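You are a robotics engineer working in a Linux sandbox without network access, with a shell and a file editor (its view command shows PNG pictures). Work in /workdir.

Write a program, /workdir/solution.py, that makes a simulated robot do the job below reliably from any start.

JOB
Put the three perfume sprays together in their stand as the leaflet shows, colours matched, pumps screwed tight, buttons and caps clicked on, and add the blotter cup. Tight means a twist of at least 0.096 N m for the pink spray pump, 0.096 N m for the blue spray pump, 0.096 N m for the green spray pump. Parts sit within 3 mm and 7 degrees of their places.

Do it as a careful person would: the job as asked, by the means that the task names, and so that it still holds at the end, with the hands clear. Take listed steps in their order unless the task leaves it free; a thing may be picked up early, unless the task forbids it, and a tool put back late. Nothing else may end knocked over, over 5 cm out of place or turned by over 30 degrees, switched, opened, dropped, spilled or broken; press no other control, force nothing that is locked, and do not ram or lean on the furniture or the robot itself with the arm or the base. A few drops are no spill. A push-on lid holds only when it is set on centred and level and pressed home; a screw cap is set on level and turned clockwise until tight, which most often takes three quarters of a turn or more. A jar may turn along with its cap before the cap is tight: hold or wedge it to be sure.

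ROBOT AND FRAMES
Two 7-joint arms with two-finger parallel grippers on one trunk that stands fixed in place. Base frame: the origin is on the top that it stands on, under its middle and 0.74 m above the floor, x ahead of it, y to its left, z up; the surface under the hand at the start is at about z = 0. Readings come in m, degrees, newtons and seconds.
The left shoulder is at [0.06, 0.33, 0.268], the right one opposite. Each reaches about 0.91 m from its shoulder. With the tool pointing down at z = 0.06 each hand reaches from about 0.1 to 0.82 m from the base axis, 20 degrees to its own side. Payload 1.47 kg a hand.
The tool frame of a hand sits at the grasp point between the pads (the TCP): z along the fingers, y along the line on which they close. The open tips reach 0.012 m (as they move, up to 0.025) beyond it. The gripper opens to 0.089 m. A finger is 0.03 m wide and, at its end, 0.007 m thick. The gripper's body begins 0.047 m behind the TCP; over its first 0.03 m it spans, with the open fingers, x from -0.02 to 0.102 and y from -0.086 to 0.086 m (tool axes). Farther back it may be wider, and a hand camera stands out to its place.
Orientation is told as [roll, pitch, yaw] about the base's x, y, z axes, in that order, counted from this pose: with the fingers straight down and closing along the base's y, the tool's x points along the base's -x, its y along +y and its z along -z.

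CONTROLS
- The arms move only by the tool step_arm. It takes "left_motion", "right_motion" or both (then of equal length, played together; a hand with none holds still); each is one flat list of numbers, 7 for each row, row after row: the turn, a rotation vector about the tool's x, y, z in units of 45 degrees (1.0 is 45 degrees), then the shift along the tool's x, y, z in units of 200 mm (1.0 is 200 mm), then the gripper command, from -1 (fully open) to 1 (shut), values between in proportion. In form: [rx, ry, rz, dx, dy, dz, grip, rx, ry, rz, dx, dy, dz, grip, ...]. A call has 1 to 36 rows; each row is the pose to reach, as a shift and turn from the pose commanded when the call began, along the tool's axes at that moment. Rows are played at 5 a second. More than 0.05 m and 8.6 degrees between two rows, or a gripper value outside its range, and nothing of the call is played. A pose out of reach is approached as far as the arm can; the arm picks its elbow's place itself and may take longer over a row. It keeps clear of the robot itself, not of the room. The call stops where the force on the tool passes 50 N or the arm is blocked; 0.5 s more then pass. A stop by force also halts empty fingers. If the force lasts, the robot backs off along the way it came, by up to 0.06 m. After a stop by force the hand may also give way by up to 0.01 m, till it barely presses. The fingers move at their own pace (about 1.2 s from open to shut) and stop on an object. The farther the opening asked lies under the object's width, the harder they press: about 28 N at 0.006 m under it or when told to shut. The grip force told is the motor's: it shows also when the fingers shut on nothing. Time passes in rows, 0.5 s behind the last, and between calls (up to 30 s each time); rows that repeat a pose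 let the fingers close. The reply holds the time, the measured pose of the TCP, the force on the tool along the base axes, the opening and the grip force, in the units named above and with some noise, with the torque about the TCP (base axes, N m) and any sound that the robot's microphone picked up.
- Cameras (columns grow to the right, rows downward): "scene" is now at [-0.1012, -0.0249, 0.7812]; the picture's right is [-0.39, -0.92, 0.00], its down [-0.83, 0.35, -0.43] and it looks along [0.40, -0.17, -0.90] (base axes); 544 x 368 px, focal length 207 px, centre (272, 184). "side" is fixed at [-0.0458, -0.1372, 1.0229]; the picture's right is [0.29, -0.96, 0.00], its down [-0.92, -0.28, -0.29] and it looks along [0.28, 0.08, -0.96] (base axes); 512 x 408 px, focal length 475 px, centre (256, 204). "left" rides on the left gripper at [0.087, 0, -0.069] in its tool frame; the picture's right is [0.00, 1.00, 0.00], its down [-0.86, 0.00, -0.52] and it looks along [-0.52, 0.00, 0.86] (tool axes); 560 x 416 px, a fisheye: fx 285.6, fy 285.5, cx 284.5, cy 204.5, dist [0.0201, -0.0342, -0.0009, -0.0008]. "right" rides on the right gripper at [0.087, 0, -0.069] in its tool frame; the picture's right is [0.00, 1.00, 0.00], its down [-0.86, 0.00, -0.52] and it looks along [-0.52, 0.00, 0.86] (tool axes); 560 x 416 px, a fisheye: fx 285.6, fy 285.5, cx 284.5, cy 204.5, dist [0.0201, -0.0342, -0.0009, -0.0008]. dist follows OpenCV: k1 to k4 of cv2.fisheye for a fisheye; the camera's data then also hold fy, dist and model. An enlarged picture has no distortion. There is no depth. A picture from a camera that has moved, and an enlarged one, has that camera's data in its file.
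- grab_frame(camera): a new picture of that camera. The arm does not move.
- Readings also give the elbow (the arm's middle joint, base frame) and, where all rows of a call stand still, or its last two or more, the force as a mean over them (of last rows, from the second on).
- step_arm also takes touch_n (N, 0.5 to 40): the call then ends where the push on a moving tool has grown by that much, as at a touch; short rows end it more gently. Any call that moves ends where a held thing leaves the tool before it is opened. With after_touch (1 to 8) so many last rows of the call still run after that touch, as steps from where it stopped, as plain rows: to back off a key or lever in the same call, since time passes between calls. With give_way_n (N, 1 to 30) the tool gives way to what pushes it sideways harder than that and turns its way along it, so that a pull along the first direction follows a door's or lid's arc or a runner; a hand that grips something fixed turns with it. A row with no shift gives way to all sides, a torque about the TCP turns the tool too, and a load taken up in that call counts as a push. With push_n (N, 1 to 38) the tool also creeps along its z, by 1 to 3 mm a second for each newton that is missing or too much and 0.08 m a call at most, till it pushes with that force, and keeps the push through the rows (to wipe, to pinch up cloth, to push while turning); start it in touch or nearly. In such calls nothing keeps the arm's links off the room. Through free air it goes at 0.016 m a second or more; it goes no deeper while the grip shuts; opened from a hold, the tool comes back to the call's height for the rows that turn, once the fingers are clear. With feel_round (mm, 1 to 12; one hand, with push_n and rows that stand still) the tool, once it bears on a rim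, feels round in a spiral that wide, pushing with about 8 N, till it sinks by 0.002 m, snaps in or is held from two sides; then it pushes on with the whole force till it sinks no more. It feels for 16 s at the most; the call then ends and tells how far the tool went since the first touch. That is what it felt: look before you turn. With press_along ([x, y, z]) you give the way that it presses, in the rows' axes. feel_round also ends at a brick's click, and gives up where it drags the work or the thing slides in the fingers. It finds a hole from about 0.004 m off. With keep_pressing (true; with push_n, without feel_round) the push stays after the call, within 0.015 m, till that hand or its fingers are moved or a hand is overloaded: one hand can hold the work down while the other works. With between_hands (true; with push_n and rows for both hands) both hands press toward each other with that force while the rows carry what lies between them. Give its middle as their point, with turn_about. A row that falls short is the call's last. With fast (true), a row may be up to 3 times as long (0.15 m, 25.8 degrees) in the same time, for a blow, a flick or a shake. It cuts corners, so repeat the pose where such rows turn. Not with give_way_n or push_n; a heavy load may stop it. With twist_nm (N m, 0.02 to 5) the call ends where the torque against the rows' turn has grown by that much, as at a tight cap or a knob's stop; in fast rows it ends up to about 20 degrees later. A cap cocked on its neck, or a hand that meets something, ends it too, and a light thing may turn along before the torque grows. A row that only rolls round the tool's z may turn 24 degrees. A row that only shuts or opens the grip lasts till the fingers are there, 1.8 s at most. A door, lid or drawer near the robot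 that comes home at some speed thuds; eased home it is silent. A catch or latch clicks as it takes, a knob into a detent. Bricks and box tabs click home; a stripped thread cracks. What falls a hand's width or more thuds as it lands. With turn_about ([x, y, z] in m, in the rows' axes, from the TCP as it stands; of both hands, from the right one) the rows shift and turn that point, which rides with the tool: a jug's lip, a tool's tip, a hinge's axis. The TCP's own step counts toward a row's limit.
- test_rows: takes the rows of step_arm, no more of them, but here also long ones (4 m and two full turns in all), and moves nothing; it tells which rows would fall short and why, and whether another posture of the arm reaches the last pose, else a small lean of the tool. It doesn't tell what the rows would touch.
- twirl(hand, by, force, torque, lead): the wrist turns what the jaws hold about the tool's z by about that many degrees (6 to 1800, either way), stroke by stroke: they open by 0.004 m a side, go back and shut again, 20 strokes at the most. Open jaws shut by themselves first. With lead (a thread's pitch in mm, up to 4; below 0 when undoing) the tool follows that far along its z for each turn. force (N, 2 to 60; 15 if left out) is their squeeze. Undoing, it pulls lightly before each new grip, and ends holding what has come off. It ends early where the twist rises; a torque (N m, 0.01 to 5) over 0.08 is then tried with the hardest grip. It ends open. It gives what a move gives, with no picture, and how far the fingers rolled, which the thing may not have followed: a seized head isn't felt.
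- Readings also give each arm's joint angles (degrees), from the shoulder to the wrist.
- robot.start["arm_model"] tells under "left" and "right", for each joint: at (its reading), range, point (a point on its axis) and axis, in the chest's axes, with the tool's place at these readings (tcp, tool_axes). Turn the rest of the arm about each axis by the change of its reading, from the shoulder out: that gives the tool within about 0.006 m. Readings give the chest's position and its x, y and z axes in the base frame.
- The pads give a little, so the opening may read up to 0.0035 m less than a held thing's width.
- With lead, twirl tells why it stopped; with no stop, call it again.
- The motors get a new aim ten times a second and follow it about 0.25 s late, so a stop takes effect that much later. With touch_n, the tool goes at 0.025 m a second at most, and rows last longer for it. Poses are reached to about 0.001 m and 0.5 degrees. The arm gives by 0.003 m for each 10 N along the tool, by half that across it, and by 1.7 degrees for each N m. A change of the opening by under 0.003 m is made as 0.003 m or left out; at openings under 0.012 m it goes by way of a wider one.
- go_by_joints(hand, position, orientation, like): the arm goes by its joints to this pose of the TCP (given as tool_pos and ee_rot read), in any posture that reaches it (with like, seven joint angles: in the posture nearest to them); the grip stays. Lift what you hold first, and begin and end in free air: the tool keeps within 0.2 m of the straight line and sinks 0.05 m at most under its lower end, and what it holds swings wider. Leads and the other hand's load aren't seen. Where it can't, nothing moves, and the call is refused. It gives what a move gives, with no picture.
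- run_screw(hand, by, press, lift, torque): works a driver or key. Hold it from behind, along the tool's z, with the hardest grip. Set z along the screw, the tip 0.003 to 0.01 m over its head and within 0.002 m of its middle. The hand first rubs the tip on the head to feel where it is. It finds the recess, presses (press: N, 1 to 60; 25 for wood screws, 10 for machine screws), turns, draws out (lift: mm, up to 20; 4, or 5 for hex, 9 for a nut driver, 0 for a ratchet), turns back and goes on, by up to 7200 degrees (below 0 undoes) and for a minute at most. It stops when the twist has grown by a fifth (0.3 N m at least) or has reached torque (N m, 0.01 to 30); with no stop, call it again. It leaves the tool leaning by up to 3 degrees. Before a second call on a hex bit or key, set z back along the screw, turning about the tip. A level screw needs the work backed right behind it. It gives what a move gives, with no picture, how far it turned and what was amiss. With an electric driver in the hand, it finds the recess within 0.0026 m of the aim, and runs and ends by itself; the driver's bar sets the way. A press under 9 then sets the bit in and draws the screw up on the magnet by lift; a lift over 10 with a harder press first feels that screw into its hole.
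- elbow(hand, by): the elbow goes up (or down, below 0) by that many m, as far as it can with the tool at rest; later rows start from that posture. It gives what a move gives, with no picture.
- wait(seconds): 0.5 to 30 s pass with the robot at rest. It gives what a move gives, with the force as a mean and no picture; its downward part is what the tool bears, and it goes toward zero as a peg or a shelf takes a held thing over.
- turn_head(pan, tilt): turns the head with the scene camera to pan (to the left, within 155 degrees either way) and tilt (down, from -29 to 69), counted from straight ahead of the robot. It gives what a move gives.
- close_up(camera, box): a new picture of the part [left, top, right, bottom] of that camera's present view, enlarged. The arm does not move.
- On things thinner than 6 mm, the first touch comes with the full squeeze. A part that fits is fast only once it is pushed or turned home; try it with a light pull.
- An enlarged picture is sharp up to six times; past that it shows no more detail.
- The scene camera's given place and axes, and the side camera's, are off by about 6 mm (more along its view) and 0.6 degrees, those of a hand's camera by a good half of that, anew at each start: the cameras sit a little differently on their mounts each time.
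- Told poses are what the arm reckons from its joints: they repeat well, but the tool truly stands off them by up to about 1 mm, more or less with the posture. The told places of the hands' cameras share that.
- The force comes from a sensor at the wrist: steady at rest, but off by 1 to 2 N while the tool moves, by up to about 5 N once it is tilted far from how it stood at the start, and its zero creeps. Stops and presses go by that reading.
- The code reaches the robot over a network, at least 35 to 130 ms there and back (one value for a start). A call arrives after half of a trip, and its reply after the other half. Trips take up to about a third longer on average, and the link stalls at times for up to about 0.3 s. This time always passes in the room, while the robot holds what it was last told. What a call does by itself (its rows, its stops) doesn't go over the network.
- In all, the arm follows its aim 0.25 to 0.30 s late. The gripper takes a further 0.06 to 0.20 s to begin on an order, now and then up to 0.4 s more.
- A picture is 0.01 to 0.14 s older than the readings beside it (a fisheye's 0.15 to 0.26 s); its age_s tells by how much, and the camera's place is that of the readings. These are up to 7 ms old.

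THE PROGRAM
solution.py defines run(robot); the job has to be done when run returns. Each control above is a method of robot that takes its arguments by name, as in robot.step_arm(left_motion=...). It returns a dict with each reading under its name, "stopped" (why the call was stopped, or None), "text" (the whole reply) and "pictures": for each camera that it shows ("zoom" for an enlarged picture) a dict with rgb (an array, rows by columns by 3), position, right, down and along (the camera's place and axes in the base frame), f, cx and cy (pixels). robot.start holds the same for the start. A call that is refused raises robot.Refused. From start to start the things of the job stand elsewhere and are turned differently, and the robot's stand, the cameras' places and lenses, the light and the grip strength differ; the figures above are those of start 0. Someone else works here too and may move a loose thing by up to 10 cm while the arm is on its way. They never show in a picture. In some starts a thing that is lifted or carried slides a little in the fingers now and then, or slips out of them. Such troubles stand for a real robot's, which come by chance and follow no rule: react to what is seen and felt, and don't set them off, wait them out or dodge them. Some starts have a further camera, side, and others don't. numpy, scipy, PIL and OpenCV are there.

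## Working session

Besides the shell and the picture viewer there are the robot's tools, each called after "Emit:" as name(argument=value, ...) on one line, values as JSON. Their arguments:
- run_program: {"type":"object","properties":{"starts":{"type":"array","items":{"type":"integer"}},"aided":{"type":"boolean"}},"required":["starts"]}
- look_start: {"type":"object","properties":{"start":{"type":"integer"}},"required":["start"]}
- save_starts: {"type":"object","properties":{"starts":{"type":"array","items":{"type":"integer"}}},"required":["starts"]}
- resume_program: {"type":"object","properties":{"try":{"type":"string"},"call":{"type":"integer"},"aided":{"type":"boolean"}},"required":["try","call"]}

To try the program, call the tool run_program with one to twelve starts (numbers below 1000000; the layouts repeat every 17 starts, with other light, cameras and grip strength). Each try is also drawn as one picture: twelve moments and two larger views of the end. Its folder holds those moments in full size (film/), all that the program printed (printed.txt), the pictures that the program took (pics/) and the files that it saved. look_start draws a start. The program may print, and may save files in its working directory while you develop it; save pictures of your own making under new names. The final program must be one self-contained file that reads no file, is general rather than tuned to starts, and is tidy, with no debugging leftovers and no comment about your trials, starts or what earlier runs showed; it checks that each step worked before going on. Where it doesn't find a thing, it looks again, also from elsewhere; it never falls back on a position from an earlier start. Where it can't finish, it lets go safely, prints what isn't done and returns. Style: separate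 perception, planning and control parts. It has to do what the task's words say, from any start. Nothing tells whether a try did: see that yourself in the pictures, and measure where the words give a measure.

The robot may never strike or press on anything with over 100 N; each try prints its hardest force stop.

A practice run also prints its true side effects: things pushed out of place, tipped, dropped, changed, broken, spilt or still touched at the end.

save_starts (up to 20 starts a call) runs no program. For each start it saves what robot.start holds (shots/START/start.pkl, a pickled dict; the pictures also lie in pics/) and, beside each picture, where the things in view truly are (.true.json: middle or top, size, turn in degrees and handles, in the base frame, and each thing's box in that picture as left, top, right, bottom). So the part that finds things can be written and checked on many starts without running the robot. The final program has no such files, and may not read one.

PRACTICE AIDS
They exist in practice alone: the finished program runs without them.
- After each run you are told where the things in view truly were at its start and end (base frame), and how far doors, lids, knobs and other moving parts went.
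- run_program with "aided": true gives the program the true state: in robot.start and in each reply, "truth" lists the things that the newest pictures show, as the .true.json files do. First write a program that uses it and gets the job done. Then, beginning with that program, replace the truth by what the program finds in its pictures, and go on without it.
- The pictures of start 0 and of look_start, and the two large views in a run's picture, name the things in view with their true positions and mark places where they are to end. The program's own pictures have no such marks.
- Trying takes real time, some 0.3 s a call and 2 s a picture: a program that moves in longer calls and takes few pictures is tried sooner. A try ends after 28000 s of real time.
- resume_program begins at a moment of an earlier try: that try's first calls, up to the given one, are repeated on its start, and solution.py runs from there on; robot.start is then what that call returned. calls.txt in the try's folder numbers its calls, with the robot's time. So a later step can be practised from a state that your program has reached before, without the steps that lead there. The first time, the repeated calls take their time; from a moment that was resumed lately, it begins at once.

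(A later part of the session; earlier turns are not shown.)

View /workdir/dev/a.png

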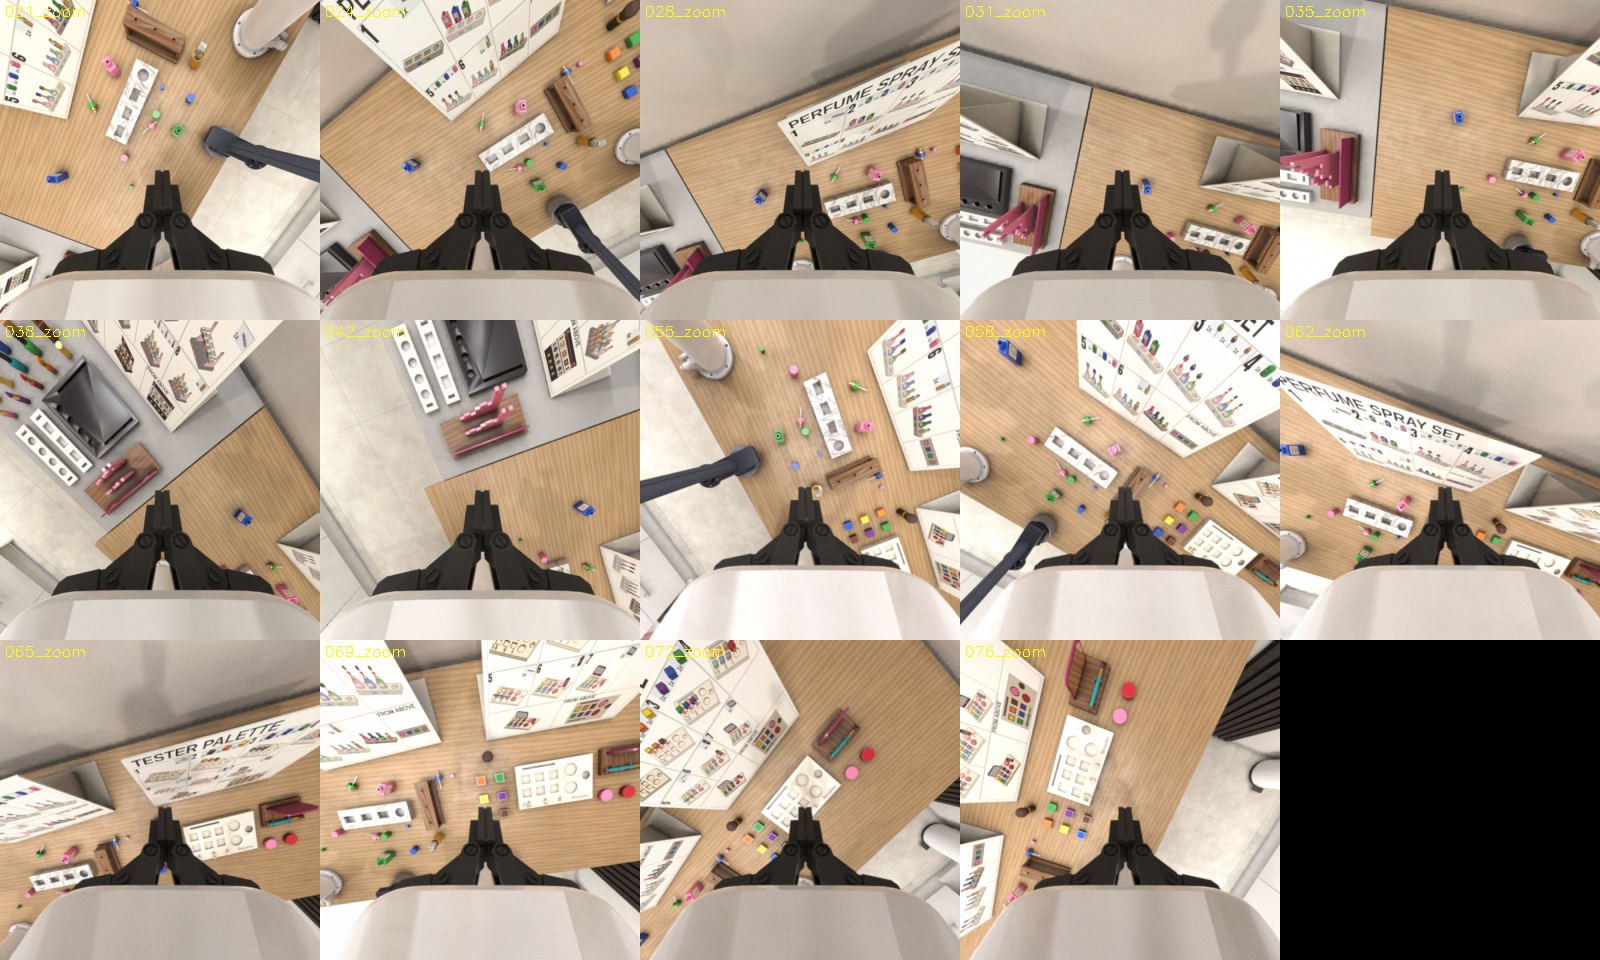

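```bash
cd /workdir && ls && ls src dev && cat src/00_head.py src/10_geometry.py src/20_solids.py src/25_models.py
```

```text
dev
pics
runs
shots
solution.py
src
start0
dev:
a.png
b.png
build.py
comp.py
ctl0.py
e1.py
e2.py
e3.py
e4.py
e5.py
e6.py
e7.py
e8.py
e9.py
explib.py
explib2.py
hook.py
kin0.py
logs.py
m0.png
m1.png
m1.py
m2.py
m3.py
meas.py
mk.sh
mont.py
setup0.py
survey0.py
truth.py

src:
00_head.py
10_geometry.py
20_solids.py
25_models.py
30_view.py
35_fit.py
50_kinematics.py
70_arm.py
"""Assemble the perfume spray set with two arms and their hand cameras."""

import collections
import copy
import functools
import itertools

import cv2
import numpy as np
from scipy import ndimage
from scipy.spatial.transform import Rotation


# ----------------------------------------------------------------------------
# Geometry
# ----------------------------------------------------------------------------

X, Y, Z = np.eye(3)
FINGERS_DOWN = np.diag([-1.0, 1.0, -1.0])


def unit(vector):
    vector = np.asarray(vector, float)
    return vector / np.maximum(np.linalg.norm(vector, axis=-1, keepdims=True), 1e-12)


def turn(axis, degrees):
    return Rotation.from_rotvec(unit(axis) * np.radians(degrees)).as_matrix()


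def nearest_axes(matrix):
    return Rotation.from_matrix(matrix).as_matrix()


def frame(axes=None, origin=(0, 0, 0)):
    pose = np.eye(4)
    if axes is not None:
        pose[:3, :3] = axes
    pose[:3, 3] = origin
    return pose


def inverse(pose):
    return frame(pose[:3, :3].T, -pose[:3, :3].T @ pose[:3, 3])


def transform(pose, points):
    return np.asarray(points) @ pose[:3, :3].T + pose[:3, 3]


def shifted(pose, offset):
    return frame(pose[:3, :3], pose[:3, 3] + offset)


def heading(vector):
    return np.degrees(np.arctan2(vector[1], vector[0]))


def wrap(degrees):
    return (degrees + 180.0) % 360.0 - 180.0


def angle_between(a, b):
    return np.degrees(np.arccos(np.clip(unit(a) @ unit(b), -1, 1)))


def gap_between(a, b):
    """Distance (m) and turn (degrees) between two poses."""
    return (np.linalg.norm(a[:3, 3] - b[:3, 3]),
            np.degrees(Rotation.from_matrix(a[:3, :3].T @ b[:3, :3]).magnitude()))


def axes_along(z, x_hint=X):
    """Right-handed axes with the given z, and x as near to the hint as can be."""
    z = unit(z)
    y = np.cross(z, x_hint)
    y = unit(y if np.linalg.norm(y) > 1e-6 else np.cross(z, Y))
    return np.column_stack([np.cross(y, z), y, z])


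def tool_axes(yaw, lean=0.0):
    """Fingers down, turned by yaw; a positive lean lifts the camera's side."""
    return turn(Z, yaw) @ turn(Y, lean) @ FINGERS_DOWN


def blend(a, b, share):
    spin = Rotation.from_matrix(a[:3, :3].T @ b[:3, :3]).as_rotvec()
    return frame(a[:3, :3] @ Rotation.from_rotvec(spin * share).as_matrix(),
                 a[:3, 3] + share * (b[:3, 3] - a[:3, 3]))


def subdivide(poses, length, degrees):
    """The poses after the first, with more in between so that no step is too long."""
    steps = []
    for a, b in zip(poses, poses[1:]):
        distance, angle = gap_between(a, b)
        count = max(1, int(np.ceil(max(distance / length, angle / degrees))))
        steps += [blend(a, b, k / count) for k in range(1, count + 1)]
    return steps


# ----------------------------------------------------------------------------
# Solids: the convex pieces that every model is made of
# ----------------------------------------------------------------------------

class Box:
    def __init__(self, x, y, z, paint=None, rounding=0.0):
        low, high = np.array([x, y, z], float).T
        self.centre, self.half = (low + high) / 2, (high - low) / 2
        self.paint, self.rounding = paint, rounding
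        self.radius = np.linalg.norm(self.half)
        signs = np.array(list(itertools.product((-1, 1), repeat=3)))
        bulges = unit([b for b in itertools.product((0, 1), repeat=3) if any(b)])
        corners = self.half - rounding + rounding * bulges[:7 if rounding else 1]
        self.vertices = self.centre + (signs[:, None] * corners).reshape(-1, 3)

    def distance(self, points):
        over = np.abs(points - self.centre) - self.half + self.rounding
        return (np.linalg.norm(np.maximum(over, 0), axis=-1)
                + np.minimum(over.max(axis=-1), 0) - self.rounding)

    def skin(self, spacing):
        """Points spread over the surface."""
        lines = [np.linspace(-h, h, int(np.ceil(2 * h / spacing)) + 1) for h in self.half]
        grid = np.stack(np.meshgrid(*lines), -1).reshape(-1, 3)
        return self.centre + grid[np.isclose(np.abs(grid), self.half).any(axis=1)]


class Cylinder:
    """Round about the z axis."""

    def __init__(self, r, z, paint=None, rounding=0.0):
        self.r, self.z, self.paint = r, z, paint
        self.centre, self.half = Z * np.mean(z), (z[1] - z[0]) / 2
        self.radius = np.hypot(r, self.half)
        inset = 0.3 * rounding
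        profile = {(r - rounding, 0), (r - inset, inset), (r, rounding)}
        self.vertices = np.vstack([self.ring(radius, end, 48) for radius, rise in sorted(profile)
                                   for end in (z[0] + rise, z[1] - rise)])

    @staticmethod
    def ring(r, z, count):
        angles = np.arange(count) * 2 * np.pi / count
        return np.column_stack([r * np.cos(angles), r * np.sin(angles), np.full(count, z)])

    def distance(self, points):
        side = np.hypot(points[..., 0], points[..., 1]) - self.r
        end = np.abs(points[..., 2] - self.centre[2]) - self.half
        return np.hypot(np.maximum(side, 0), np.maximum(end, 0)) + np.minimum(np.maximum(side, end), 0)

    def skin(self, spacing):
        count = 4 * int(np.ceil(np.pi * self.r / 2 / spacing))
        levels = np.linspace(*self.z, int(np.ceil(2 * self.half / spacing)) + 1)
        return np.vstack([self.ring(self.r, z, count) for z in levels] + [np.outer(self.z, Z)])


# ----------------------------------------------------------------------------
# Models of the kit and of the robot (metres)
# ----------------------------------------------------------------------------

COLOURS = ("pink", "blue", "green")
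HANDS = ("left", "right")

STAND_TOP = 0.028
POCKET_FLOOR = 0.012
POCKETS = (-0.093, -0.031, 0.031)
CUP_POCKET = 0.093
BOTTLE_SHOULDER, BOTTLE_TOP = 0.052, 0.061
COLLAR_TOP, CROWN_TOP, STEM_TOP, TUBE_END = 0.0124, 0.0206, 0.0286, -0.0343
THREAD_PITCH = 0.002
FULL_OPENING = 0.089


def both_ways(half):
    return -half, half


def solids_of(kind, colour=None):
    """A thing's solids, its main one first. Its z runs up through it as it is assembled."""
    if kind == "bottle":
        return [Box(both_ways(0.0179), both_ways(0.0119), (0, BOTTLE_SHOULDER), colour, 0.0015),
                Cylinder(0.0069, (BOTTLE_SHOULDER, BOTTLE_TOP), colour, 0.0005)]
    if kind == "pump":
        return [Cylinder(0.0121, (0, COLLAR_TOP), colour, 0.0006),
                Cylinder(0.0084, (COLLAR_TOP, CROWN_TOP), "gold", 0.0012),
                Cylinder(0.0019, (CROWN_TOP, STEM_TOP), "white", 0.0008),
                Cylinder(0.0015, (TUBE_END, 0.002), "white", 0.0007)]
    if kind == "button":
        return [Cylinder(0.0065, (0, 0.013), colour, 0.0007)]
    if kind == "cap":
        return [Cylinder(0.012, (0, 0.027), colour, 0.0007)]
    if kind == "cup":
        return [Cylinder(0.0168, (0, 0.052), "gold", 0.0005), Cylinder(0.0135, (0.052, 0.083))]
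    if kind == "stand":
        x, y = both_ways(0.125), both_ways(0.036)
        return [Box(x, y, (STAND_TOP - 1e-5, STAND_TOP), "white"), Box(x, y, (0, STAND_TOP - 0.002))]
    x, top = both_ways(0.085), both_ways(0.022)
    return [Box(x, top, (0.042, 0.05), "walnut"), Box(x, both_ways(0.03), (0, 0.008), "walnut"),
            Box((0.075, 0.085), top, (0.008, 0.042), "walnut"),
            Box((-0.085, -0.075), top, (0.008, 0.042), "walnut")]


class Thing:
    def __init__(self, kind, colour=None, pose=None, solids=None):
        self.kind, self.colour = kind, colour
        self.name = f"{colour} {kind}" if colour else kind
        self.solids = solids or solids_of(kind, colour)
        self.pose = pose
        self.vertices = np.vstack([solid.vertices for solid in self.solids])
        self.middle = (self.vertices.min(axis=0) + self.vertices.max(axis=0)) / 2
        self.radius = np.linalg.norm(self.vertices - self.middle, axis=1).max()

    def at(self, pose):
        twin = copy.copy(self)
        twin.pose = pose
        return twin

    @property
    def centre(self):
        return transform(self.pose, self.middle)

    @property
    def axis(self):
        return self.pose[:3, 2]

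    @property
    def bottom(self):
        return transform(self.pose, self.vertices)[:, 2].min()

    def distance(self, points):
        local = transform(inverse(self.pose), points)
        return np.min([solid.distance(local) for solid in self.solids], axis=0)


def fingertip(opening):
    """How far the fingers reach past the TCP: they ride on a swinging link."""
    return np.sqrt(0.055 ** 2 - (opening / 2 - 0.009) ** 2) - 0.03004


def finger_solids(opening):
    """Per side: plate with pad, rib, and the links behind them, in the tool frame."""
    face, tip = opening / 2, fingertip(opening)
    pieces = [(0.0155, 0.0, 0.007, 0.040, 0.0005), (0.008, 0.007, 0.014, 0.040, 0.0115),
              (0.016, 0.002, 0.020, 0.060, 0.038), (0.010, 0.015, 0.034, 0.075, 0.047),
              (0.010, 0.015, 0.044, 0.105, 0.062)]
    return [Box(both_ways(x), sorted((side * (face + inner), side * (face + outer))), (tip - back, tip - front))
            for x, inner, outer, back, front in pieces for side in (-1, 1)]


GRIPPER_BODY = [
    Box(both_ways(0.024), both_ways(0.053), (-0.085, -0.047)),
    Box(both_ways(0.033), both_ways(0.052), (-0.120, -0.085)),
    Box(both_ways(0.038), both_ways(0.047), (-0.155, -0.120)),
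    Box(both_ways(0.038), (-0.055, 0.038), (-0.190, -0.155)),
    Box((-0.057, -0.030), both_ways(0.019), (-0.127, -0.080)),
    Box((0.073, 0.111), both_ways(0.016), (-0.104, -0.064)),
    Box((0.035, 0.085), both_ways(0.008), (-0.130, -0.088)),
]


def gripper_at(tool, opening):
    return Thing("gripper", pose=tool, solids=finger_solids(opening) + GRIPPER_BODY)
```

```bash
cd /workdir && cat src/30_view.py src/35_fit.py
```

```text
# ----------------------------------------------------------------------------
# Perception: pictures, colours and outlines
# ----------------------------------------------------------------------------

def ramp(value, low, high):
    return np.clip((value - low) / (high - low), 0, 1)


def camera_pose(picture):
    return frame(nearest_axes(np.column_stack([picture[key] for key in ("right", "down", "along")])),
                 picture["position"])


class View:
    """An undistorted picture with its camera. Colours are judged against the table's."""

    def __init__(self, picture, camera, tool, opening):
        self.rgb = np.asarray(picture["rgb"])
        self.f = picture["f"]
        self.middle = np.array([picture["cx"], picture["cy"]]) - 0.5
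        self.size = np.array(self.rgb.shape[1::-1])
        self.tool, self.opening = tool, opening
        self.blockers = [gripper_at(tool, opening)]
        self.place_camera(camera)
        self.scores = {}

    def place_camera(self, camera):
        self.camera, self.to_camera, self.eye = camera, inverse(camera), camera[:3, 3]

    def project(self, points):
        local = transform(self.to_camera, points)
        return self.middle + self.f * local[..., :2] / np.maximum(local[..., 2:], 1e-3)

    def depth(self, points):
        return transform(self.to_camera, points)[..., 2]

    def shows(self, points, border=2):
        pixels = self.project(points)
        return ((pixels > border) & (pixels < self.size - 1 - border)).all(axis=-1)

    def ray(self, pixel):
        return unit(self.camera[:3, :3] @ np.append((np.asarray(pixel) - self.middle) / self.f, 1))

    def plane_map(self, plane):
        """Homography from (x, y, 1) in the given frame to the picture."""
        lens = np.array([[self.f, 0, self.middle[0]], [0, self.f, self.middle[1]], [0, 0, 1]])
        return lens @ (self.to_camera @ plane)[:3, [0, 1, 3]]

    @staticmethod
    def sample(image, pixels):
        flat = np.asarray(pixels, np.float32).reshape(-1, pixels.shape[-2], 2)
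        values = cv2.remap(image, flat, None, cv2.INTER_LINEAR, borderMode=cv2.BORDER_REPLICATE)
        return values.reshape(pixels.shape[:-1] + image.shape[2:])

    def smooth(self):
        return cv2.GaussianBlur(self.rgb.astype(np.float32), (0, 0), 0.7)

    def tones(self):
        """Log red/green, log blue/green and log brightness, each less the table's."""
        log = np.log(self.smooth + 4)
        red, blue, light = log[..., 0] - log[..., 1], log[..., 2] - log[..., 1], log.mean(axis=2)
        wood = (red > 0.08) & (red < 0.42) & (blue < -0.15) & (blue > -0.55) & (light > np.log(55))
        table = ([np.median(t[wood]) for t in (red, blue, light)] if wood.mean() > 0.03
                 else (0.2, -0.28, np.log(130)))
        return [t - np.float32(level) for t, level in zip((red, blue, light), table)]

    def score(self, paint):
        """How much each pixel looks like this paint, from 0 to 1."""
        if paint not in self.scores:
            self.scores[paint] = PAINTS[paint](*self.tones).astype(np.float32)
        return self.scores[paint]

    def find_edges(self, pixels, normals, paint, reach):
        """Where the paint ends along each outward normal: offsets (px) and how clear the edge is."""
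        step, side = 0.5, 6
        count = int(np.ceil(reach / step))
        along = np.arange(-count - side, count + side + 1) * step
        profile = self.sample(self.score(paint), pixels[:, None] + along[:, None] * normals[:, None])
        total = np.cumsum(profile, axis=1)
        at = np.arange(side, len(along) - side)
        drop = ((total[:, at - 1] - total[:, at - side]) - (total[:, at + side - 1] - total[:, at])) / (side - 1)
        best = np.argmax(drop * np.exp(-0.5 * (along[at] / (1.2 * reach)) ** 2), axis=1)
        clarity = drop[np.arange(len(pixels)), best] * ((best > 0) & (best < len(at) - 1))
        offsets = along[at][best]
        window = np.arange(-side, side + 1) * step
        for _ in range(2):
            colours = self.sample(self.smooth, pixels[:, None] + (offsets[:, None] + window)[..., None] * normals[:, None])
            inner, outer = colours[:, :2].mean(axis=1), colours[:, -2:].mean(axis=1)
            contrast = inner - outer
            share = np.einsum("nkc,nc->nk", colours - outer[:, None], contrast)
            share = np.clip(share / np.maximum((contrast ** 2).sum(axis=1), 1)[:, None], 0, 1)
            offsets = offsets + (share.sum(axis=1) - len(window) / 2) * step
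        return offsets, clarity


def whiteness(red, blue):
    return 0.83 * blue - 0.55 * red


PAINTS = {
    "pink": lambda r, b, l: ramp(r + b, 0.25, 0.55) * ramp(r, -0.05, 0.1) * ramp(b - r, 0.62, 0.45)
    * ramp(b, -0.02, 0.1) * ramp(l, -1.7, -1.3),
    "blue": lambda r, b, l: ramp(b - r, 0.65, 1.0) * ramp(r, 0.15, -0.05) * ramp(b, 0.3, 0.5) * ramp(l, -2.2, -1.8),
    "green": lambda r, b, l: ramp(np.minimum(-r - 0.05, -r - b), 0.12, 0.42) * ramp(l, -2.2, -1.8),
    "gold": lambda r, b, l: ramp(-b, 0.22, 0.48) * ramp(r, -0.22, -0.08),
    "white": lambda r, b, l: ramp(whiteness(r, b) + 0.3 * np.clip(l, -0.3, 0.5), 0.05, 0.3)
    * ramp(np.hypot(r + 0.16, b - 0.23), 0.4, 0.25) * ramp(l, -1.0, -0.6),
    "black": lambda r, b, l: ramp(l, -0.65, -1.15),
    "walnut": lambda r, b, l: ramp(r + 0.45 * b - 0.22 * np.clip(l, -0.9, 0.2), 0.05, 0.17)
    * ramp(r + b, 0.45, 0.3) * ramp(b, -0.5, -0.35),
}


def silhouette(view, pose, solid):
    """The solid's outline in the picture: its corners in pixels and in the model's frame."""
    pixels = view.project(transform(pose, solid.vertices))
    order = cv2.convexHull(pixels.astype(np.float32), returnPoints=False)[:, 0]
    return pixels[order], solid.vertices[order]


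def outline_samples(view, pose, solid, count):
    """Model points spread along the solid's outline, with their outward normals in the picture."""
    pixels, corners = silhouette(view, pose, solid)
    sides = np.roll(pixels, -1, axis=0) - pixels
    lengths = np.linalg.norm(sides, axis=1) + 1e-9
    ends = np.cumsum(lengths)
    count = int(np.clip(ends[-1] / 2.5, 8, count))
    at = (np.arange(count) + 0.5) * ends[-1] / count
    k = np.searchsorted(ends, at)
    share = 1 - (ends[k] - at) / lengths[k]
    points = corners[k] + share[:, None] * (np.roll(corners, -1, axis=0)[k] - corners[k])
    normals = unit(sides[k] @ [[0, -1], [1, 0]])
    normals *= np.sign(((pixels[k] - pixels.mean(axis=0)) * normals).sum(axis=1))[:, None]
    return points, normals


# ----------------------------------------------------------------------------
# Perception: fitting models to pictures
# ----------------------------------------------------------------------------

def hidden(view, points, thing, skip=None, paint=None, margin=0.0012):
    """Which points the thing covers in this view, or backs with the same paint."""
    eye, local = transform(inverse(thing.pose), view.eye), transform(inverse(thing.pose), points)
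    lengths = np.linalg.norm(local - eye, axis=1)
    rays = (local - eye) / lengths[:, None]
    covered = np.zeros(len(points), bool)
    for solid in thing.solids:
        nearest = rays @ (solid.centre - eye)
        close = np.linalg.norm(eye + nearest[:, None] * rays - solid.centre, axis=1) < solid.radius + margin
        if solid is skip or not close.any():
            continue
        steps = nearest[close, None] + np.linspace(-1, 1, int(np.clip(solid.radius / 0.0012, 8, 48))) * solid.radius
        if paint is None or solid.paint != paint:
            steps = np.minimum(steps, lengths[close, None] - margin)
        steps = np.maximum(steps, 0.03)
        covered[close] |= solid.distance(eye + steps[..., None] * rays[close, None]).min(axis=1) < margin
    return covered


def visible_outline(view, thing, others):
    """For each painted solid: its paint, and the outline points and normals that the view can show."""
    blockers = [other for other in others + view.blockers if other.name != thing.name]
    for solid in thing.solids:
        if solid.paint is None:
            continue
        points, normals = outline_samples(view, thing.pose, solid, 160 if solid.radius > 0.05 else 70)
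        points = transform(thing.pose, points)
        margin = 0.0006 + 2 * np.linalg.norm(view.eye - thing.centre) / view.f
        keep = view.shows(points, 5) & ~hidden(view, points, thing, solid, solid.paint, margin)
        for other in blockers:
            if keep.any():
                keep[keep] = ~hidden(view, points[keep], other, None, solid.paint, margin)
        if keep.any():
            yield solid.paint, points[keep], normals[keep]


def edge_gaps(view, paint, points, normals, reach):
    """How far (m) the seen edge lies outside each point, how clear it is, and the way that it is measured."""
    depth = view.depth(points)
    scale = depth / view.f
    pixels = view.project(points)
    offsets, clarity = view.find_edges(pixels, normals, paint, np.clip(reach / np.median(scale), 2.5, 70))
    across = np.column_stack([normals, -((pixels - view.middle) * normals).sum(axis=1) / view.f])
    return offsets * scale, clarity, across @ view.camera[:3, :3].T, scale


Fit = collections.namedtuple("Fit", "pose agreement samples")


def fit_thing(thing, views, others, shift, spin, reach):
    """Move the model till its outline lies on the pictures' edges.

    shift (m) and spin (degrees) tell how far its place may be off, along and about the base
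    axes. The agreement is the share of the visible outline that has an edge close by.
    """
    leeway = np.concatenate([np.broadcast_to(shift, 3), np.radians(np.broadcast_to(spin, 3))]) + 1e-7
    pose, moved, agreeing = thing.pose, np.zeros(6), []
    for search in [max(reach * 0.55 ** k, 0.001) for k in range(int(np.log(reach / 0.001) / 0.6) + 3)]:
        pivot = transform(pose, thing.solids[0].centre)
        slopes, gaps, weights, spreads, agreeing = [], [], [], [], []
        for view in views:
            for paint, points, normals in visible_outline(view, thing.at(pose), others):
                gap, clarity, across, scale = edge_gaps(view, paint, points, normals, search)
                slopes.append(np.hstack([across, np.cross(points - pivot, across)]))
                gaps.append(gap)
                weights.append(ramp(clarity, 0.15, 0.5) / (0.0002 + 0.7 * scale) ** 2)
                spreads.append(np.maximum(0.35 * search, 0.7 * scale))
                agreeing.append((clarity > 0.2) & (np.abs(gap) < 0.0005 + 0.8 * scale))
        if not gaps:
            return Fit(pose, 0.0, 0)
        slopes, gaps, weights, spreads = map(np.concatenate, (slopes, gaps, weights, spreads))
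        step = np.zeros(6)
        for _ in range(4):
            weighted = slopes.T * weights / (1 + ((gaps - slopes @ step) / spreads) ** 2)
            step = np.linalg.solve(weighted @ slopes + np.diag(leeway ** -2), weighted @ gaps - moved / leeway ** 2)
        moved += step
        pose = frame(Rotation.from_rotvec(step[3:]).as_matrix(), pivot + step[:3]) @ shifted(pose, -pivot)
    agreeing = np.concatenate(agreeing)
    return Fit(pose, agreeing.mean(), len(agreeing))


# Straight pieces of a finger's outline: two ends and the outward side, as (x, out from the pad, z from the tip).
FINGER_EDGES = np.array([
    [(0.016, 0.003, -0.00252), (0.016, 0.006, -0.00252), (0, 0, 1)],
    [(0.016, 0.00689, -0.005), (0.016, 0.00689, -0.015), (0, 1, 0)],
    [(0.00787, 0.0139, -0.016), (0.00787, 0.0139, -0.029), (0, 1, 0)],
    [(0.011, -0.0002, -0.00169), (-0.011, -0.0002, -0.00169), (0, -1, 0)],
    [(-0.01405, -0.0002, -0.005), (-0.01405, -0.0002, -0.033), (0, -1, 0)],
])


def finger_outline(view):
    """Points on both fingers' outlines with their normals, for a view in the tool's frame."""
    share = np.linspace(0, 1, 8)[:, None, None]
    start, end, outward = FINGER_EDGES.transpose(1, 0, 2)
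    line = start + share * (end - start) + (0, view.opening / 2, fingertip(view.opening))
    points, ahead, beside = (np.vstack([p.reshape(-1, 3), p.reshape(-1, 3) * (1, -1, 1)])
                             for p in (line, line + 0.1 * (end - start), line + 0.001 * outward))
    pixels = view.project(points)
    normals = unit((view.project(ahead) - pixels) @ [[0, -1], [1, 0]])
    return points, normals * np.sign(((view.project(beside) - pixels) * normals).sum(axis=1))[:, None]


def fit_mount(views, mount):
    """The camera's true place on the gripper, from pictures of its own fingers."""
    leeway = np.array([0.004] * 3 + [np.radians(0.5)] * 3)
    moved = np.zeros(6)
    for search in (0.006, 0.005, 0.003, 0.002, 0.001, 0.0007, 0.0005):
        slopes, gaps, clear = [], [], []
        for view in views:
            view.place_camera(mount)
            points, normals = finger_outline(view)
            gap, clarity, across, _ = edge_gaps(view, "black", points, normals, search)
            slopes.append(-np.hstack([across, np.cross(points - view.eye, across)]))
            gaps.append(gap)
            clear.append((clarity > 0.3) & view.shows(points, 5))
        slopes, gaps, clear = map(np.concatenate, (slopes, gaps, clear))
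        step = np.zeros(6)
        for _ in range(5):
            weighted = slopes.T * clear / (0.0001 ** 2 + (0.0001 * (gaps - slopes @ step) / (0.25 * search)) ** 2)
            step = np.linalg.solve(weighted @ slopes + np.diag(leeway ** -2), weighted @ gaps - moved / leeway ** 2)
        moved += step
        mount = frame(Rotation.from_rotvec(step[3:]).as_matrix() @ mount[:3, :3], mount[:3, 3] + step[:3])
    return mount, np.mean(clear & (np.abs(gaps) < 0.00015))
```

```bash
cd /workdir && cat src/50_kinematics.py src/70_arm.py dev/hook.py dev/survey0.py dev/build.py dev/truth.py
```

```text
# ----------------------------------------------------------------------------
# Planning: the arms' kinematics
# ----------------------------------------------------------------------------

class Chain:
    """One arm's joints (radians). Every method works on many postures at once."""

    LIMITS = np.radians([(-130, 130), (-75, 80), (-60, 60), (45, 170), (-150, 150), (-70, 135), (-155, 155)])

    def __init__(self, start, hand):
        model = start["arm_model"][hand]
        chest = frame(np.array(start["chest axes"]).T, start["chest position"])
        self.rest = np.radians(model["at"])
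        self.points = transform(chest, model["point"])
        self.axes = unit(np.array(model["axis"]) @ chest[:3, :3].T)
        self.tool = chest @ frame(nearest_axes(np.transpose(model["tool_axes"])), model["tcp"])
        self.shoulder = self.points[1]
        self.sense = np.sign(self.axes[0, 2])

    def forward(self, joints):
        """Tool poses, and each joint's axis and a point on it."""
        spin, shift = np.tile(np.eye(3), (len(joints), 1, 1)), np.zeros((len(joints), 3))
        axes, points = [], []
        for axis, point, angle in zip(self.axes, self.points, (joints - self.rest).T[..., None, None]):
            axes.append(spin @ axis)
            points.append(spin @ point + shift)
            cross = np.cross(np.eye(3), axis)
            spin = spin @ (np.eye(3) + np.sin(angle) * cross + (1 - np.cos(angle)) * (cross @ cross))
            shift = points[-1] - spin @ point
        poses = np.tile(np.eye(4), (len(joints), 1, 1))
        poses[:, :3, :3], poses[:, :3, 3] = spin, shift
        return poses @ self.tool, np.stack(axes, 1), np.stack(points, 1)

    def first_guess(self, goals):
        """Elbow up, arm turned toward the wrist, camera turned as the goal has it."""
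        wrist = goals[:, :3, 3] - 0.2 * goals[:, :3, 2] - self.shoulder
        azimuth = heading(wrist.T)
        camera_side = goals[:, :3, 0] + goals[:, :3, 2] * (goals[:, 2, 0] / (1 - goals[:, 2, 2] + 1e-6))[:, None]
        joints = np.tile([0.0, -10, 0, 120, 0, 50, 0], (len(goals), 1))
        joints[:, 0] = self.sense * azimuth
        joints[:, 6] = -self.sense * wrap(heading(camera_side.T) - azimuth)
        return np.radians(joints)

    def solve(self, goals, guess=None, steps=30):
        """Postures for the goals, and which of them are reached."""
        goals = np.asarray(goals)
        joints = self.first_guess(goals) if guess is None else np.array(guess)
        for step in range(steps):
            joints = np.clip(joints, *self.LIMITS.T)
            poses, axes, points = self.forward(joints)
            twist = Rotation.from_matrix(goals[:, :3, :3] @ poses[:, :3, :3].swapaxes(1, 2)).as_rotvec()
            error = np.hstack([goals[:, :3, 3] - poses[:, :3, 3], 0.3 * twist])
            slopes = np.concatenate([np.cross(axes, poses[:, None, :3, 3] - points), 0.3 * axes], axis=2)
            change = joints * (0, 0, -0.3 * (step < steps - 6), 0, 0, 0, 0)
            rest = error[..., None] - slopes.swapaxes(1, 2) @ change[..., None]
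            change += (slopes @ np.linalg.solve(slopes.swapaxes(1, 2) @ slopes + 2e-4 * np.eye(6), rest))[..., 0]
            joints = joints + change * 0.5 / np.maximum(np.abs(change).max(axis=1, keepdims=True), 0.5)
        return joints, np.linalg.norm(error, axis=1) < 0.0005

    def links(self, joints):
        """Balls that cover wrist and forearm: centres and radii."""
        poses, axes, points = self.forward(joints)
        elbow, wrist = points[:, 3], points[:, 5]
        back = axes[:, 4] * np.sign(np.sum(axes[:, 4] * (elbow - wrist), axis=1, keepdims=True))
        centres = ([poses[:, :3, 3] - depth * poses[:, :3, 2] for depth in (0.2, 0.23, 0.26)]
                   + [wrist + side * axes[:, 5] for side in (-0.025, 0.025)]
                   + [wrist + length * back for length in np.arange(1, 7) * 0.05])
        return np.stack(centres, axis=1), np.array([0.045] * 3 + [0.05] * 2 + [0.055] * 6)

    def strain(self, joints):
        """Grows as a posture nears the joints' limits."""
        room = np.degrees(np.minimum(joints - self.LIMITS[:, 0], self.LIMITS[:, 1] - joints))
        return (ramp(room, 25, 0) ** 2).sum(axis=1) + 0.2 * (joints[:, 4] ** 2 + 0.2 * joints[:, 6] ** 2)


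# ----------------------------------------------------------------------------
# Control: one arm with its gripper and camera
# ----------------------------------------------------------------------------

class Trouble(Exception):
    """A step did not go as planned. The message tells what was seen."""


class Link:
    """Calls the robot, and keeps its latest readings and what it heard."""

    def __init__(self, robot):
        self.robot = robot
        self.readings = robot.start
        self.sounds = []

    def call(self, control, **arguments):
        try:
            reply = getattr(self.robot, control)(**arguments)
        except self.robot.Refused as refusal:
            raise Trouble(f"{control} was refused: {refusal}") from refusal
        if "left_tool_pos" in reply:
            self.readings = reply
        self.sounds += [line for line in reply["text"].splitlines() if line.startswith("heard")]
        return reply


class Arm:
    ROWS_PER_CALL = 20
    GIVE = 0.0005      # metres by which the arm yields to each newton
    OUTWARD = 0.42     # a push downward also drives the hand away from the shoulder, by this share

    def __init__(self, link, hand):
        self.link, self.hand = link, hand
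        self.chain = Chain(link.robot.start, hand)
        self.lens = link.robot.start["pictures"][hand]
        self.aim = self.pose
        self.asked_opening = self.opening
        self.told_mounts = [inverse(self.pose) @ camera_pose(self.lens)]
        self.mount = self.told_mounts[0]

    def read(self, name):
        return np.array(self.link.readings[f"{self.hand}_{name}"], float)

    @property
    def pose(self):
        axes = Rotation.from_euler("xyz", self.read("ee_rot"), degrees=True).as_matrix()
        return frame(axes @ FINGERS_DOWN, self.read("tool_pos"))

    @property
    def joints(self):
        return np.radians(self.read("joint angles"))

    @property
    def opening(self):
        return float(self.read("grip_width"))

    @property
    def force(self):
        return self.read("mean force" if f"{self.hand}_mean force" in self.link.readings else "ft_force")

    def rows(self, poses):
        steps = inverse(self.aim) @ np.array(poses)
        rows = np.column_stack([Rotation.from_matrix(steps[:, :3, :3]).as_rotvec(degrees=True) / 45,
                                steps[:, :3, 3] / 0.2,
                                np.full(len(poses), np.clip(1 - 2 * self.asked_opening / FULL_OPENING, -1, 1))])
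        return {f"{self.hand}_motion": rows.ravel().tolist()}

    def play(self, poses, **guards):
        """Send the poses as rows. Returns why the robot stopped short, or None."""
        for first in range(0, len(poses), self.ROWS_PER_CALL):
            batch = poses[first:first + self.ROWS_PER_CALL]
            stopped = self.link.call("step_arm", **self.rows(batch), **guards)["stopped"]
            self.aim = self.pose if stopped else batch[-1]
            if stopped:
                return stopped
        return None

    def move(self, *poses, stride=0.04):
        """Go through free air, and come to rest at the last pose."""
        stopped = self.play(subdivide([self.aim, *poses], stride, 8) + [poses[-1]] * 2)
        distance, angle = gap_between(self.pose, poses[-1])
        missed = distance > 0.004 or angle > 2.5
        self.aim = self.pose if missed else blend(self.aim, self.pose, 0.5)
        if stopped or missed:
            raise Trouble(f"the {self.hand} arm fell short of a pose ({stopped or 'no stop was told'})")

    def settle(self, pose):
        """Go to a pose close by, and correct till it is met closely."""
        for _ in range(3):
            self.move(pose, stride=0.01)
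            distance, angle = gap_between(self.pose, pose)
            if distance < 0.0006 and angle < 0.6:
                return

    def feel(self, pose, newtons, stride=0.003):
        """Go slowly toward the pose. Returns whether something was touched on the way."""
        stopped = self.play(subdivide([self.aim, pose], stride, 4), touch_n=newtons)
        if stopped and "force on the tool changed" not in stopped:
            raise Trouble(f"the {self.hand} arm was stopped: {stopped}")
        return bool(stopped)

    def push(self, newtons, floor, until=lambda: False):
        """Push straight down with up to this force, the TCP going no lower than floor, then ease off."""
        start = self.pose[:3, 3]
        inward = unit((self.chain.shoulder - start) * (1, 1, 0))
        self.play([self.aim] * 2)
        zero, force, correction, hardest = self.force, np.zeros(3), np.zeros(3), 0.0
        for _ in range(40):
            sink = np.clip((newtons - force[2]) * self.GIVE * 1.2, 0.001, 0.0025)
            step = correction - sink * Z + inward * sink * self.OUTWARD * (force[2] > 1 or newtons > 15)
            stopped = self.play([shifted(self.aim, step)] * 3)
            force = self.force - zero
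            hardest = max(hardest, force[2])
            if stopped or hardest >= newtons or self.pose[2, 3] <= floor or until():
                break
            drift = (self.pose[:3, 3] - start) * (0.7 if newtons > 15 else 0)
            correction = (0.7 * self.GIVE * force - drift) * (1, 1, 0)
        reached = self.pose
        self.play([blend(self.aim, reached, share) for share in (0.35, 0.7, 1, 1, 1)])
        return hardest

    def grip(self, opening):
        self.asked_opening = opening
        self.play([self.aim] * 2)
        return self.opening

    def reaches(self, poses):
        """The robot's own word on whether it can follow these poses."""
        poses = [poses[k] for k in np.unique(np.linspace(0, len(poses) - 1, 30).round().astype(int))]
        return "every row is in reach" in self.link.call("test_rows", **self.rows(poses))["text"]

    def take_posture(self, pose, joints):
        angles = Rotation.from_matrix(pose[:3, :3] @ FINGERS_DOWN).as_euler("xyz", degrees=True)
        stopped = self.link.call("go_by_joints", hand=self.hand, position=pose[:3, 3].tolist(),
                                 orientation=angles.tolist(), like=np.degrees(joints).tolist())["stopped"]
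        self.aim = self.pose
        if stopped:
            raise Trouble(f"the {self.hand} arm was stopped: {stopped}")

    def twirl(self, degrees, torque):
        """Screw in what lies between the fingers. Returns whether the torque was reached."""
        reply = self.link.call("twirl", hand=self.hand, by=degrees, force=20, torque=torque, lead=THREAD_PITCH * 1000)
        self.aim, self.asked_opening = self.pose, self.opening
        return "rose to the torque" in (reply["stopped"] or "")

    def look(self, point=None, radius=None):
        """A close-up of a ball round the point, or with no point the widest square picture."""
        middle, half = np.array([self.lens["cx"], self.lens["cy"]]), np.inf
        size = np.array(self.lens["rgb"].shape[1::-1])
        if point is not None:
            local = transform(inverse(self.pose @ self.mount), point)
            middle = middle + self.lens["f"] * np.radians(angle_between(local, Z)) * unit(local[:2])
            half = self.lens["f"] * radius / np.linalg.norm(local)
        half = np.clip(half, 45, size.min() / 2)
        middle = np.clip(middle, half, size - half)
        box = np.concatenate([middle - half, middle + half]).round().astype(int).tolist()
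        picture = self.link.call("close_up", camera=self.hand, box=box)["pictures"]["zoom"]
        self.told_mounts.append(inverse(self.pose) @ camera_pose(picture))
        told = np.median(self.told_mounts, axis=0)
        tool = camera_pose(picture) @ inverse(frame(nearest_axes(told[:3, :3]), told[:3, 3]))
        return View(picture, tool @ self.mount, tool, self.opening)

    def calibrate(self):
        """Find the camera's true place from its view of the fingers. Returns whether that worked."""
        views = []
        for opening in (0.085, 0.05, 0.02):
            self.grip(opening)
            views.append(self.look(transform(self.pose, 0.01 * Z), 0.016 + opening / 2))
        mount, agreement = fit_mount(views, self.told_mounts[-1])
        if agreement > 0.45:
            self.mount = mount
        return agreement > 0.45


# ---- dev logging ----
import pickle as _pk, time as _tm, traceback as _tb
class _Logged:
    def __init__(s, robot):
        s._r = robot; s.start = robot.start; s.Refused = robot.Refused; s.log = [("start", {}, robot.start)]; s.spent = {}
    def __getattr__(s, name):
        f = getattr(s._r, name)
        def call(**kw):
            t = _tm.time()
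            try: r = f(**kw)
            except s.Refused as e:
                s.log.append((name, kw, str(e))); raise
            finally: s.spent[name] = s.spent.get(name, 0) + _tm.time() - t
            s.log.append((name, kw, r)); return r
        return call
_run = run
def run(robot):
    global _L, print
    _L = _Logged(robot); t = _tm.time()
    import builtins
    print = lambda *a: builtins.print(f"[{len(_L.log)-1}]", *a, file=_out)
    _out = open("dev.txt", "w")
    try: _run(_L)
    except BaseException: print(_tb.format_exc()); raise
    finally:
        print("real s", round(_tm.time() - t), {k: round(v) for k, v in _L.spent.items()}); _out.close()
        _pk.dump(_L.log, open("log.pkl", "wb"))

STATIONS = ((-65, 0.26), (-35, 0.38), (-20, 0.55), (15, 0.53), (10, 0.3), (50, 0.45), (70, 0.3))
def station(arm, azimuth, radius):
    azimuth *= np.sign(arm.chain.shoulder[1])
    return frame(tool_axes(azimuth + 180, 20), arm.chain.shoulder * (1, 1, 0) + turn(Z, azimuth) @ (radius, 0, 0.36))
def travel(arm, goal):
    q, ok = arm.chain.solve([goal]); q0 = arm.joints
    s = np.linspace(0, 1, 2 + int(np.abs(q[0] - q0).max() / 0.12))[1:, None]
    poses = arm.chain.forward(q0 + s * (q[0] - q0))[0]
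    poses[:, 2, 3] = arm.pose[2, 3] + s[:, 0] * (goal[2, 3] - arm.pose[2, 3]); poses[-1] = goal
    good = arm.reaches(list(poses)); arm.move(*poses)
    print(arm.hand, ok, good, np.degrees(q[0]).round(), np.degrees(arm.joints).round(), np.round(gap_between(arm.pose, goal), 4))
def run(robot):
    link = Link(robot); arms = {h: Arm(link, h) for h in HANDS}
    for arm in arms.values(): arm.move(shifted(arm.pose, Z * (0.36 - arm.pose[2, 3])))
    travel(arms["right"], station(arms["right"], *STATIONS[-1]))
    views = []
    for arm in arms.values():
        for k, st in enumerate(STATIONS):
            travel(arm, station(arm, *st))
            if k == 0:
                print("calibrated", arm.calibrate(), (arm.mount - arm.told_mounts[-1])[:3, 3].round(4)); arm.grip(0.0)
            v = arm.look(); views.append((dict(rgb=v.rgb, f=v.f, cx=v.middle[0] + .5, cy=v.middle[1] + .5), v.camera, v.tool, v.opening))
    _pk.dump(views, open("views.pkl", "wb"))
"""build.py [final] [extra.py ...]"""
import sys,glob
a=sys.argv[1:]; final='final' in a
fs=sorted(glob.glob('/workdir/src/*.py'))+[x for x in a if x!='final']+([] if final else ['/workdir/dev/hook.py'])
open('/workdir/solution.py','w').write(''.join(open(f).read() for f in fs))
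import json,glob
def truth(s):
    d={}
    for f in glob.glob(f'/workdir/shots/{s}/pics/*.true.json'):
        for t in json.load(open(f))['things']:
            d[t['name']]=t
    return d
if __name__=='__main__':
    for s in range(17):
        d=truth(s)
        print('---',s,len(d))
        print('; '.join(f"{n.replace(' spray','').replace(' perfume','')} {t['centre'][0]:.2f},{t['centre'][1]:.2f} y{t['yaw']:.0f}"+(f" t{t['tilt']}" if t['tilt'] else '') for n,t in sorted(d.items())))
```

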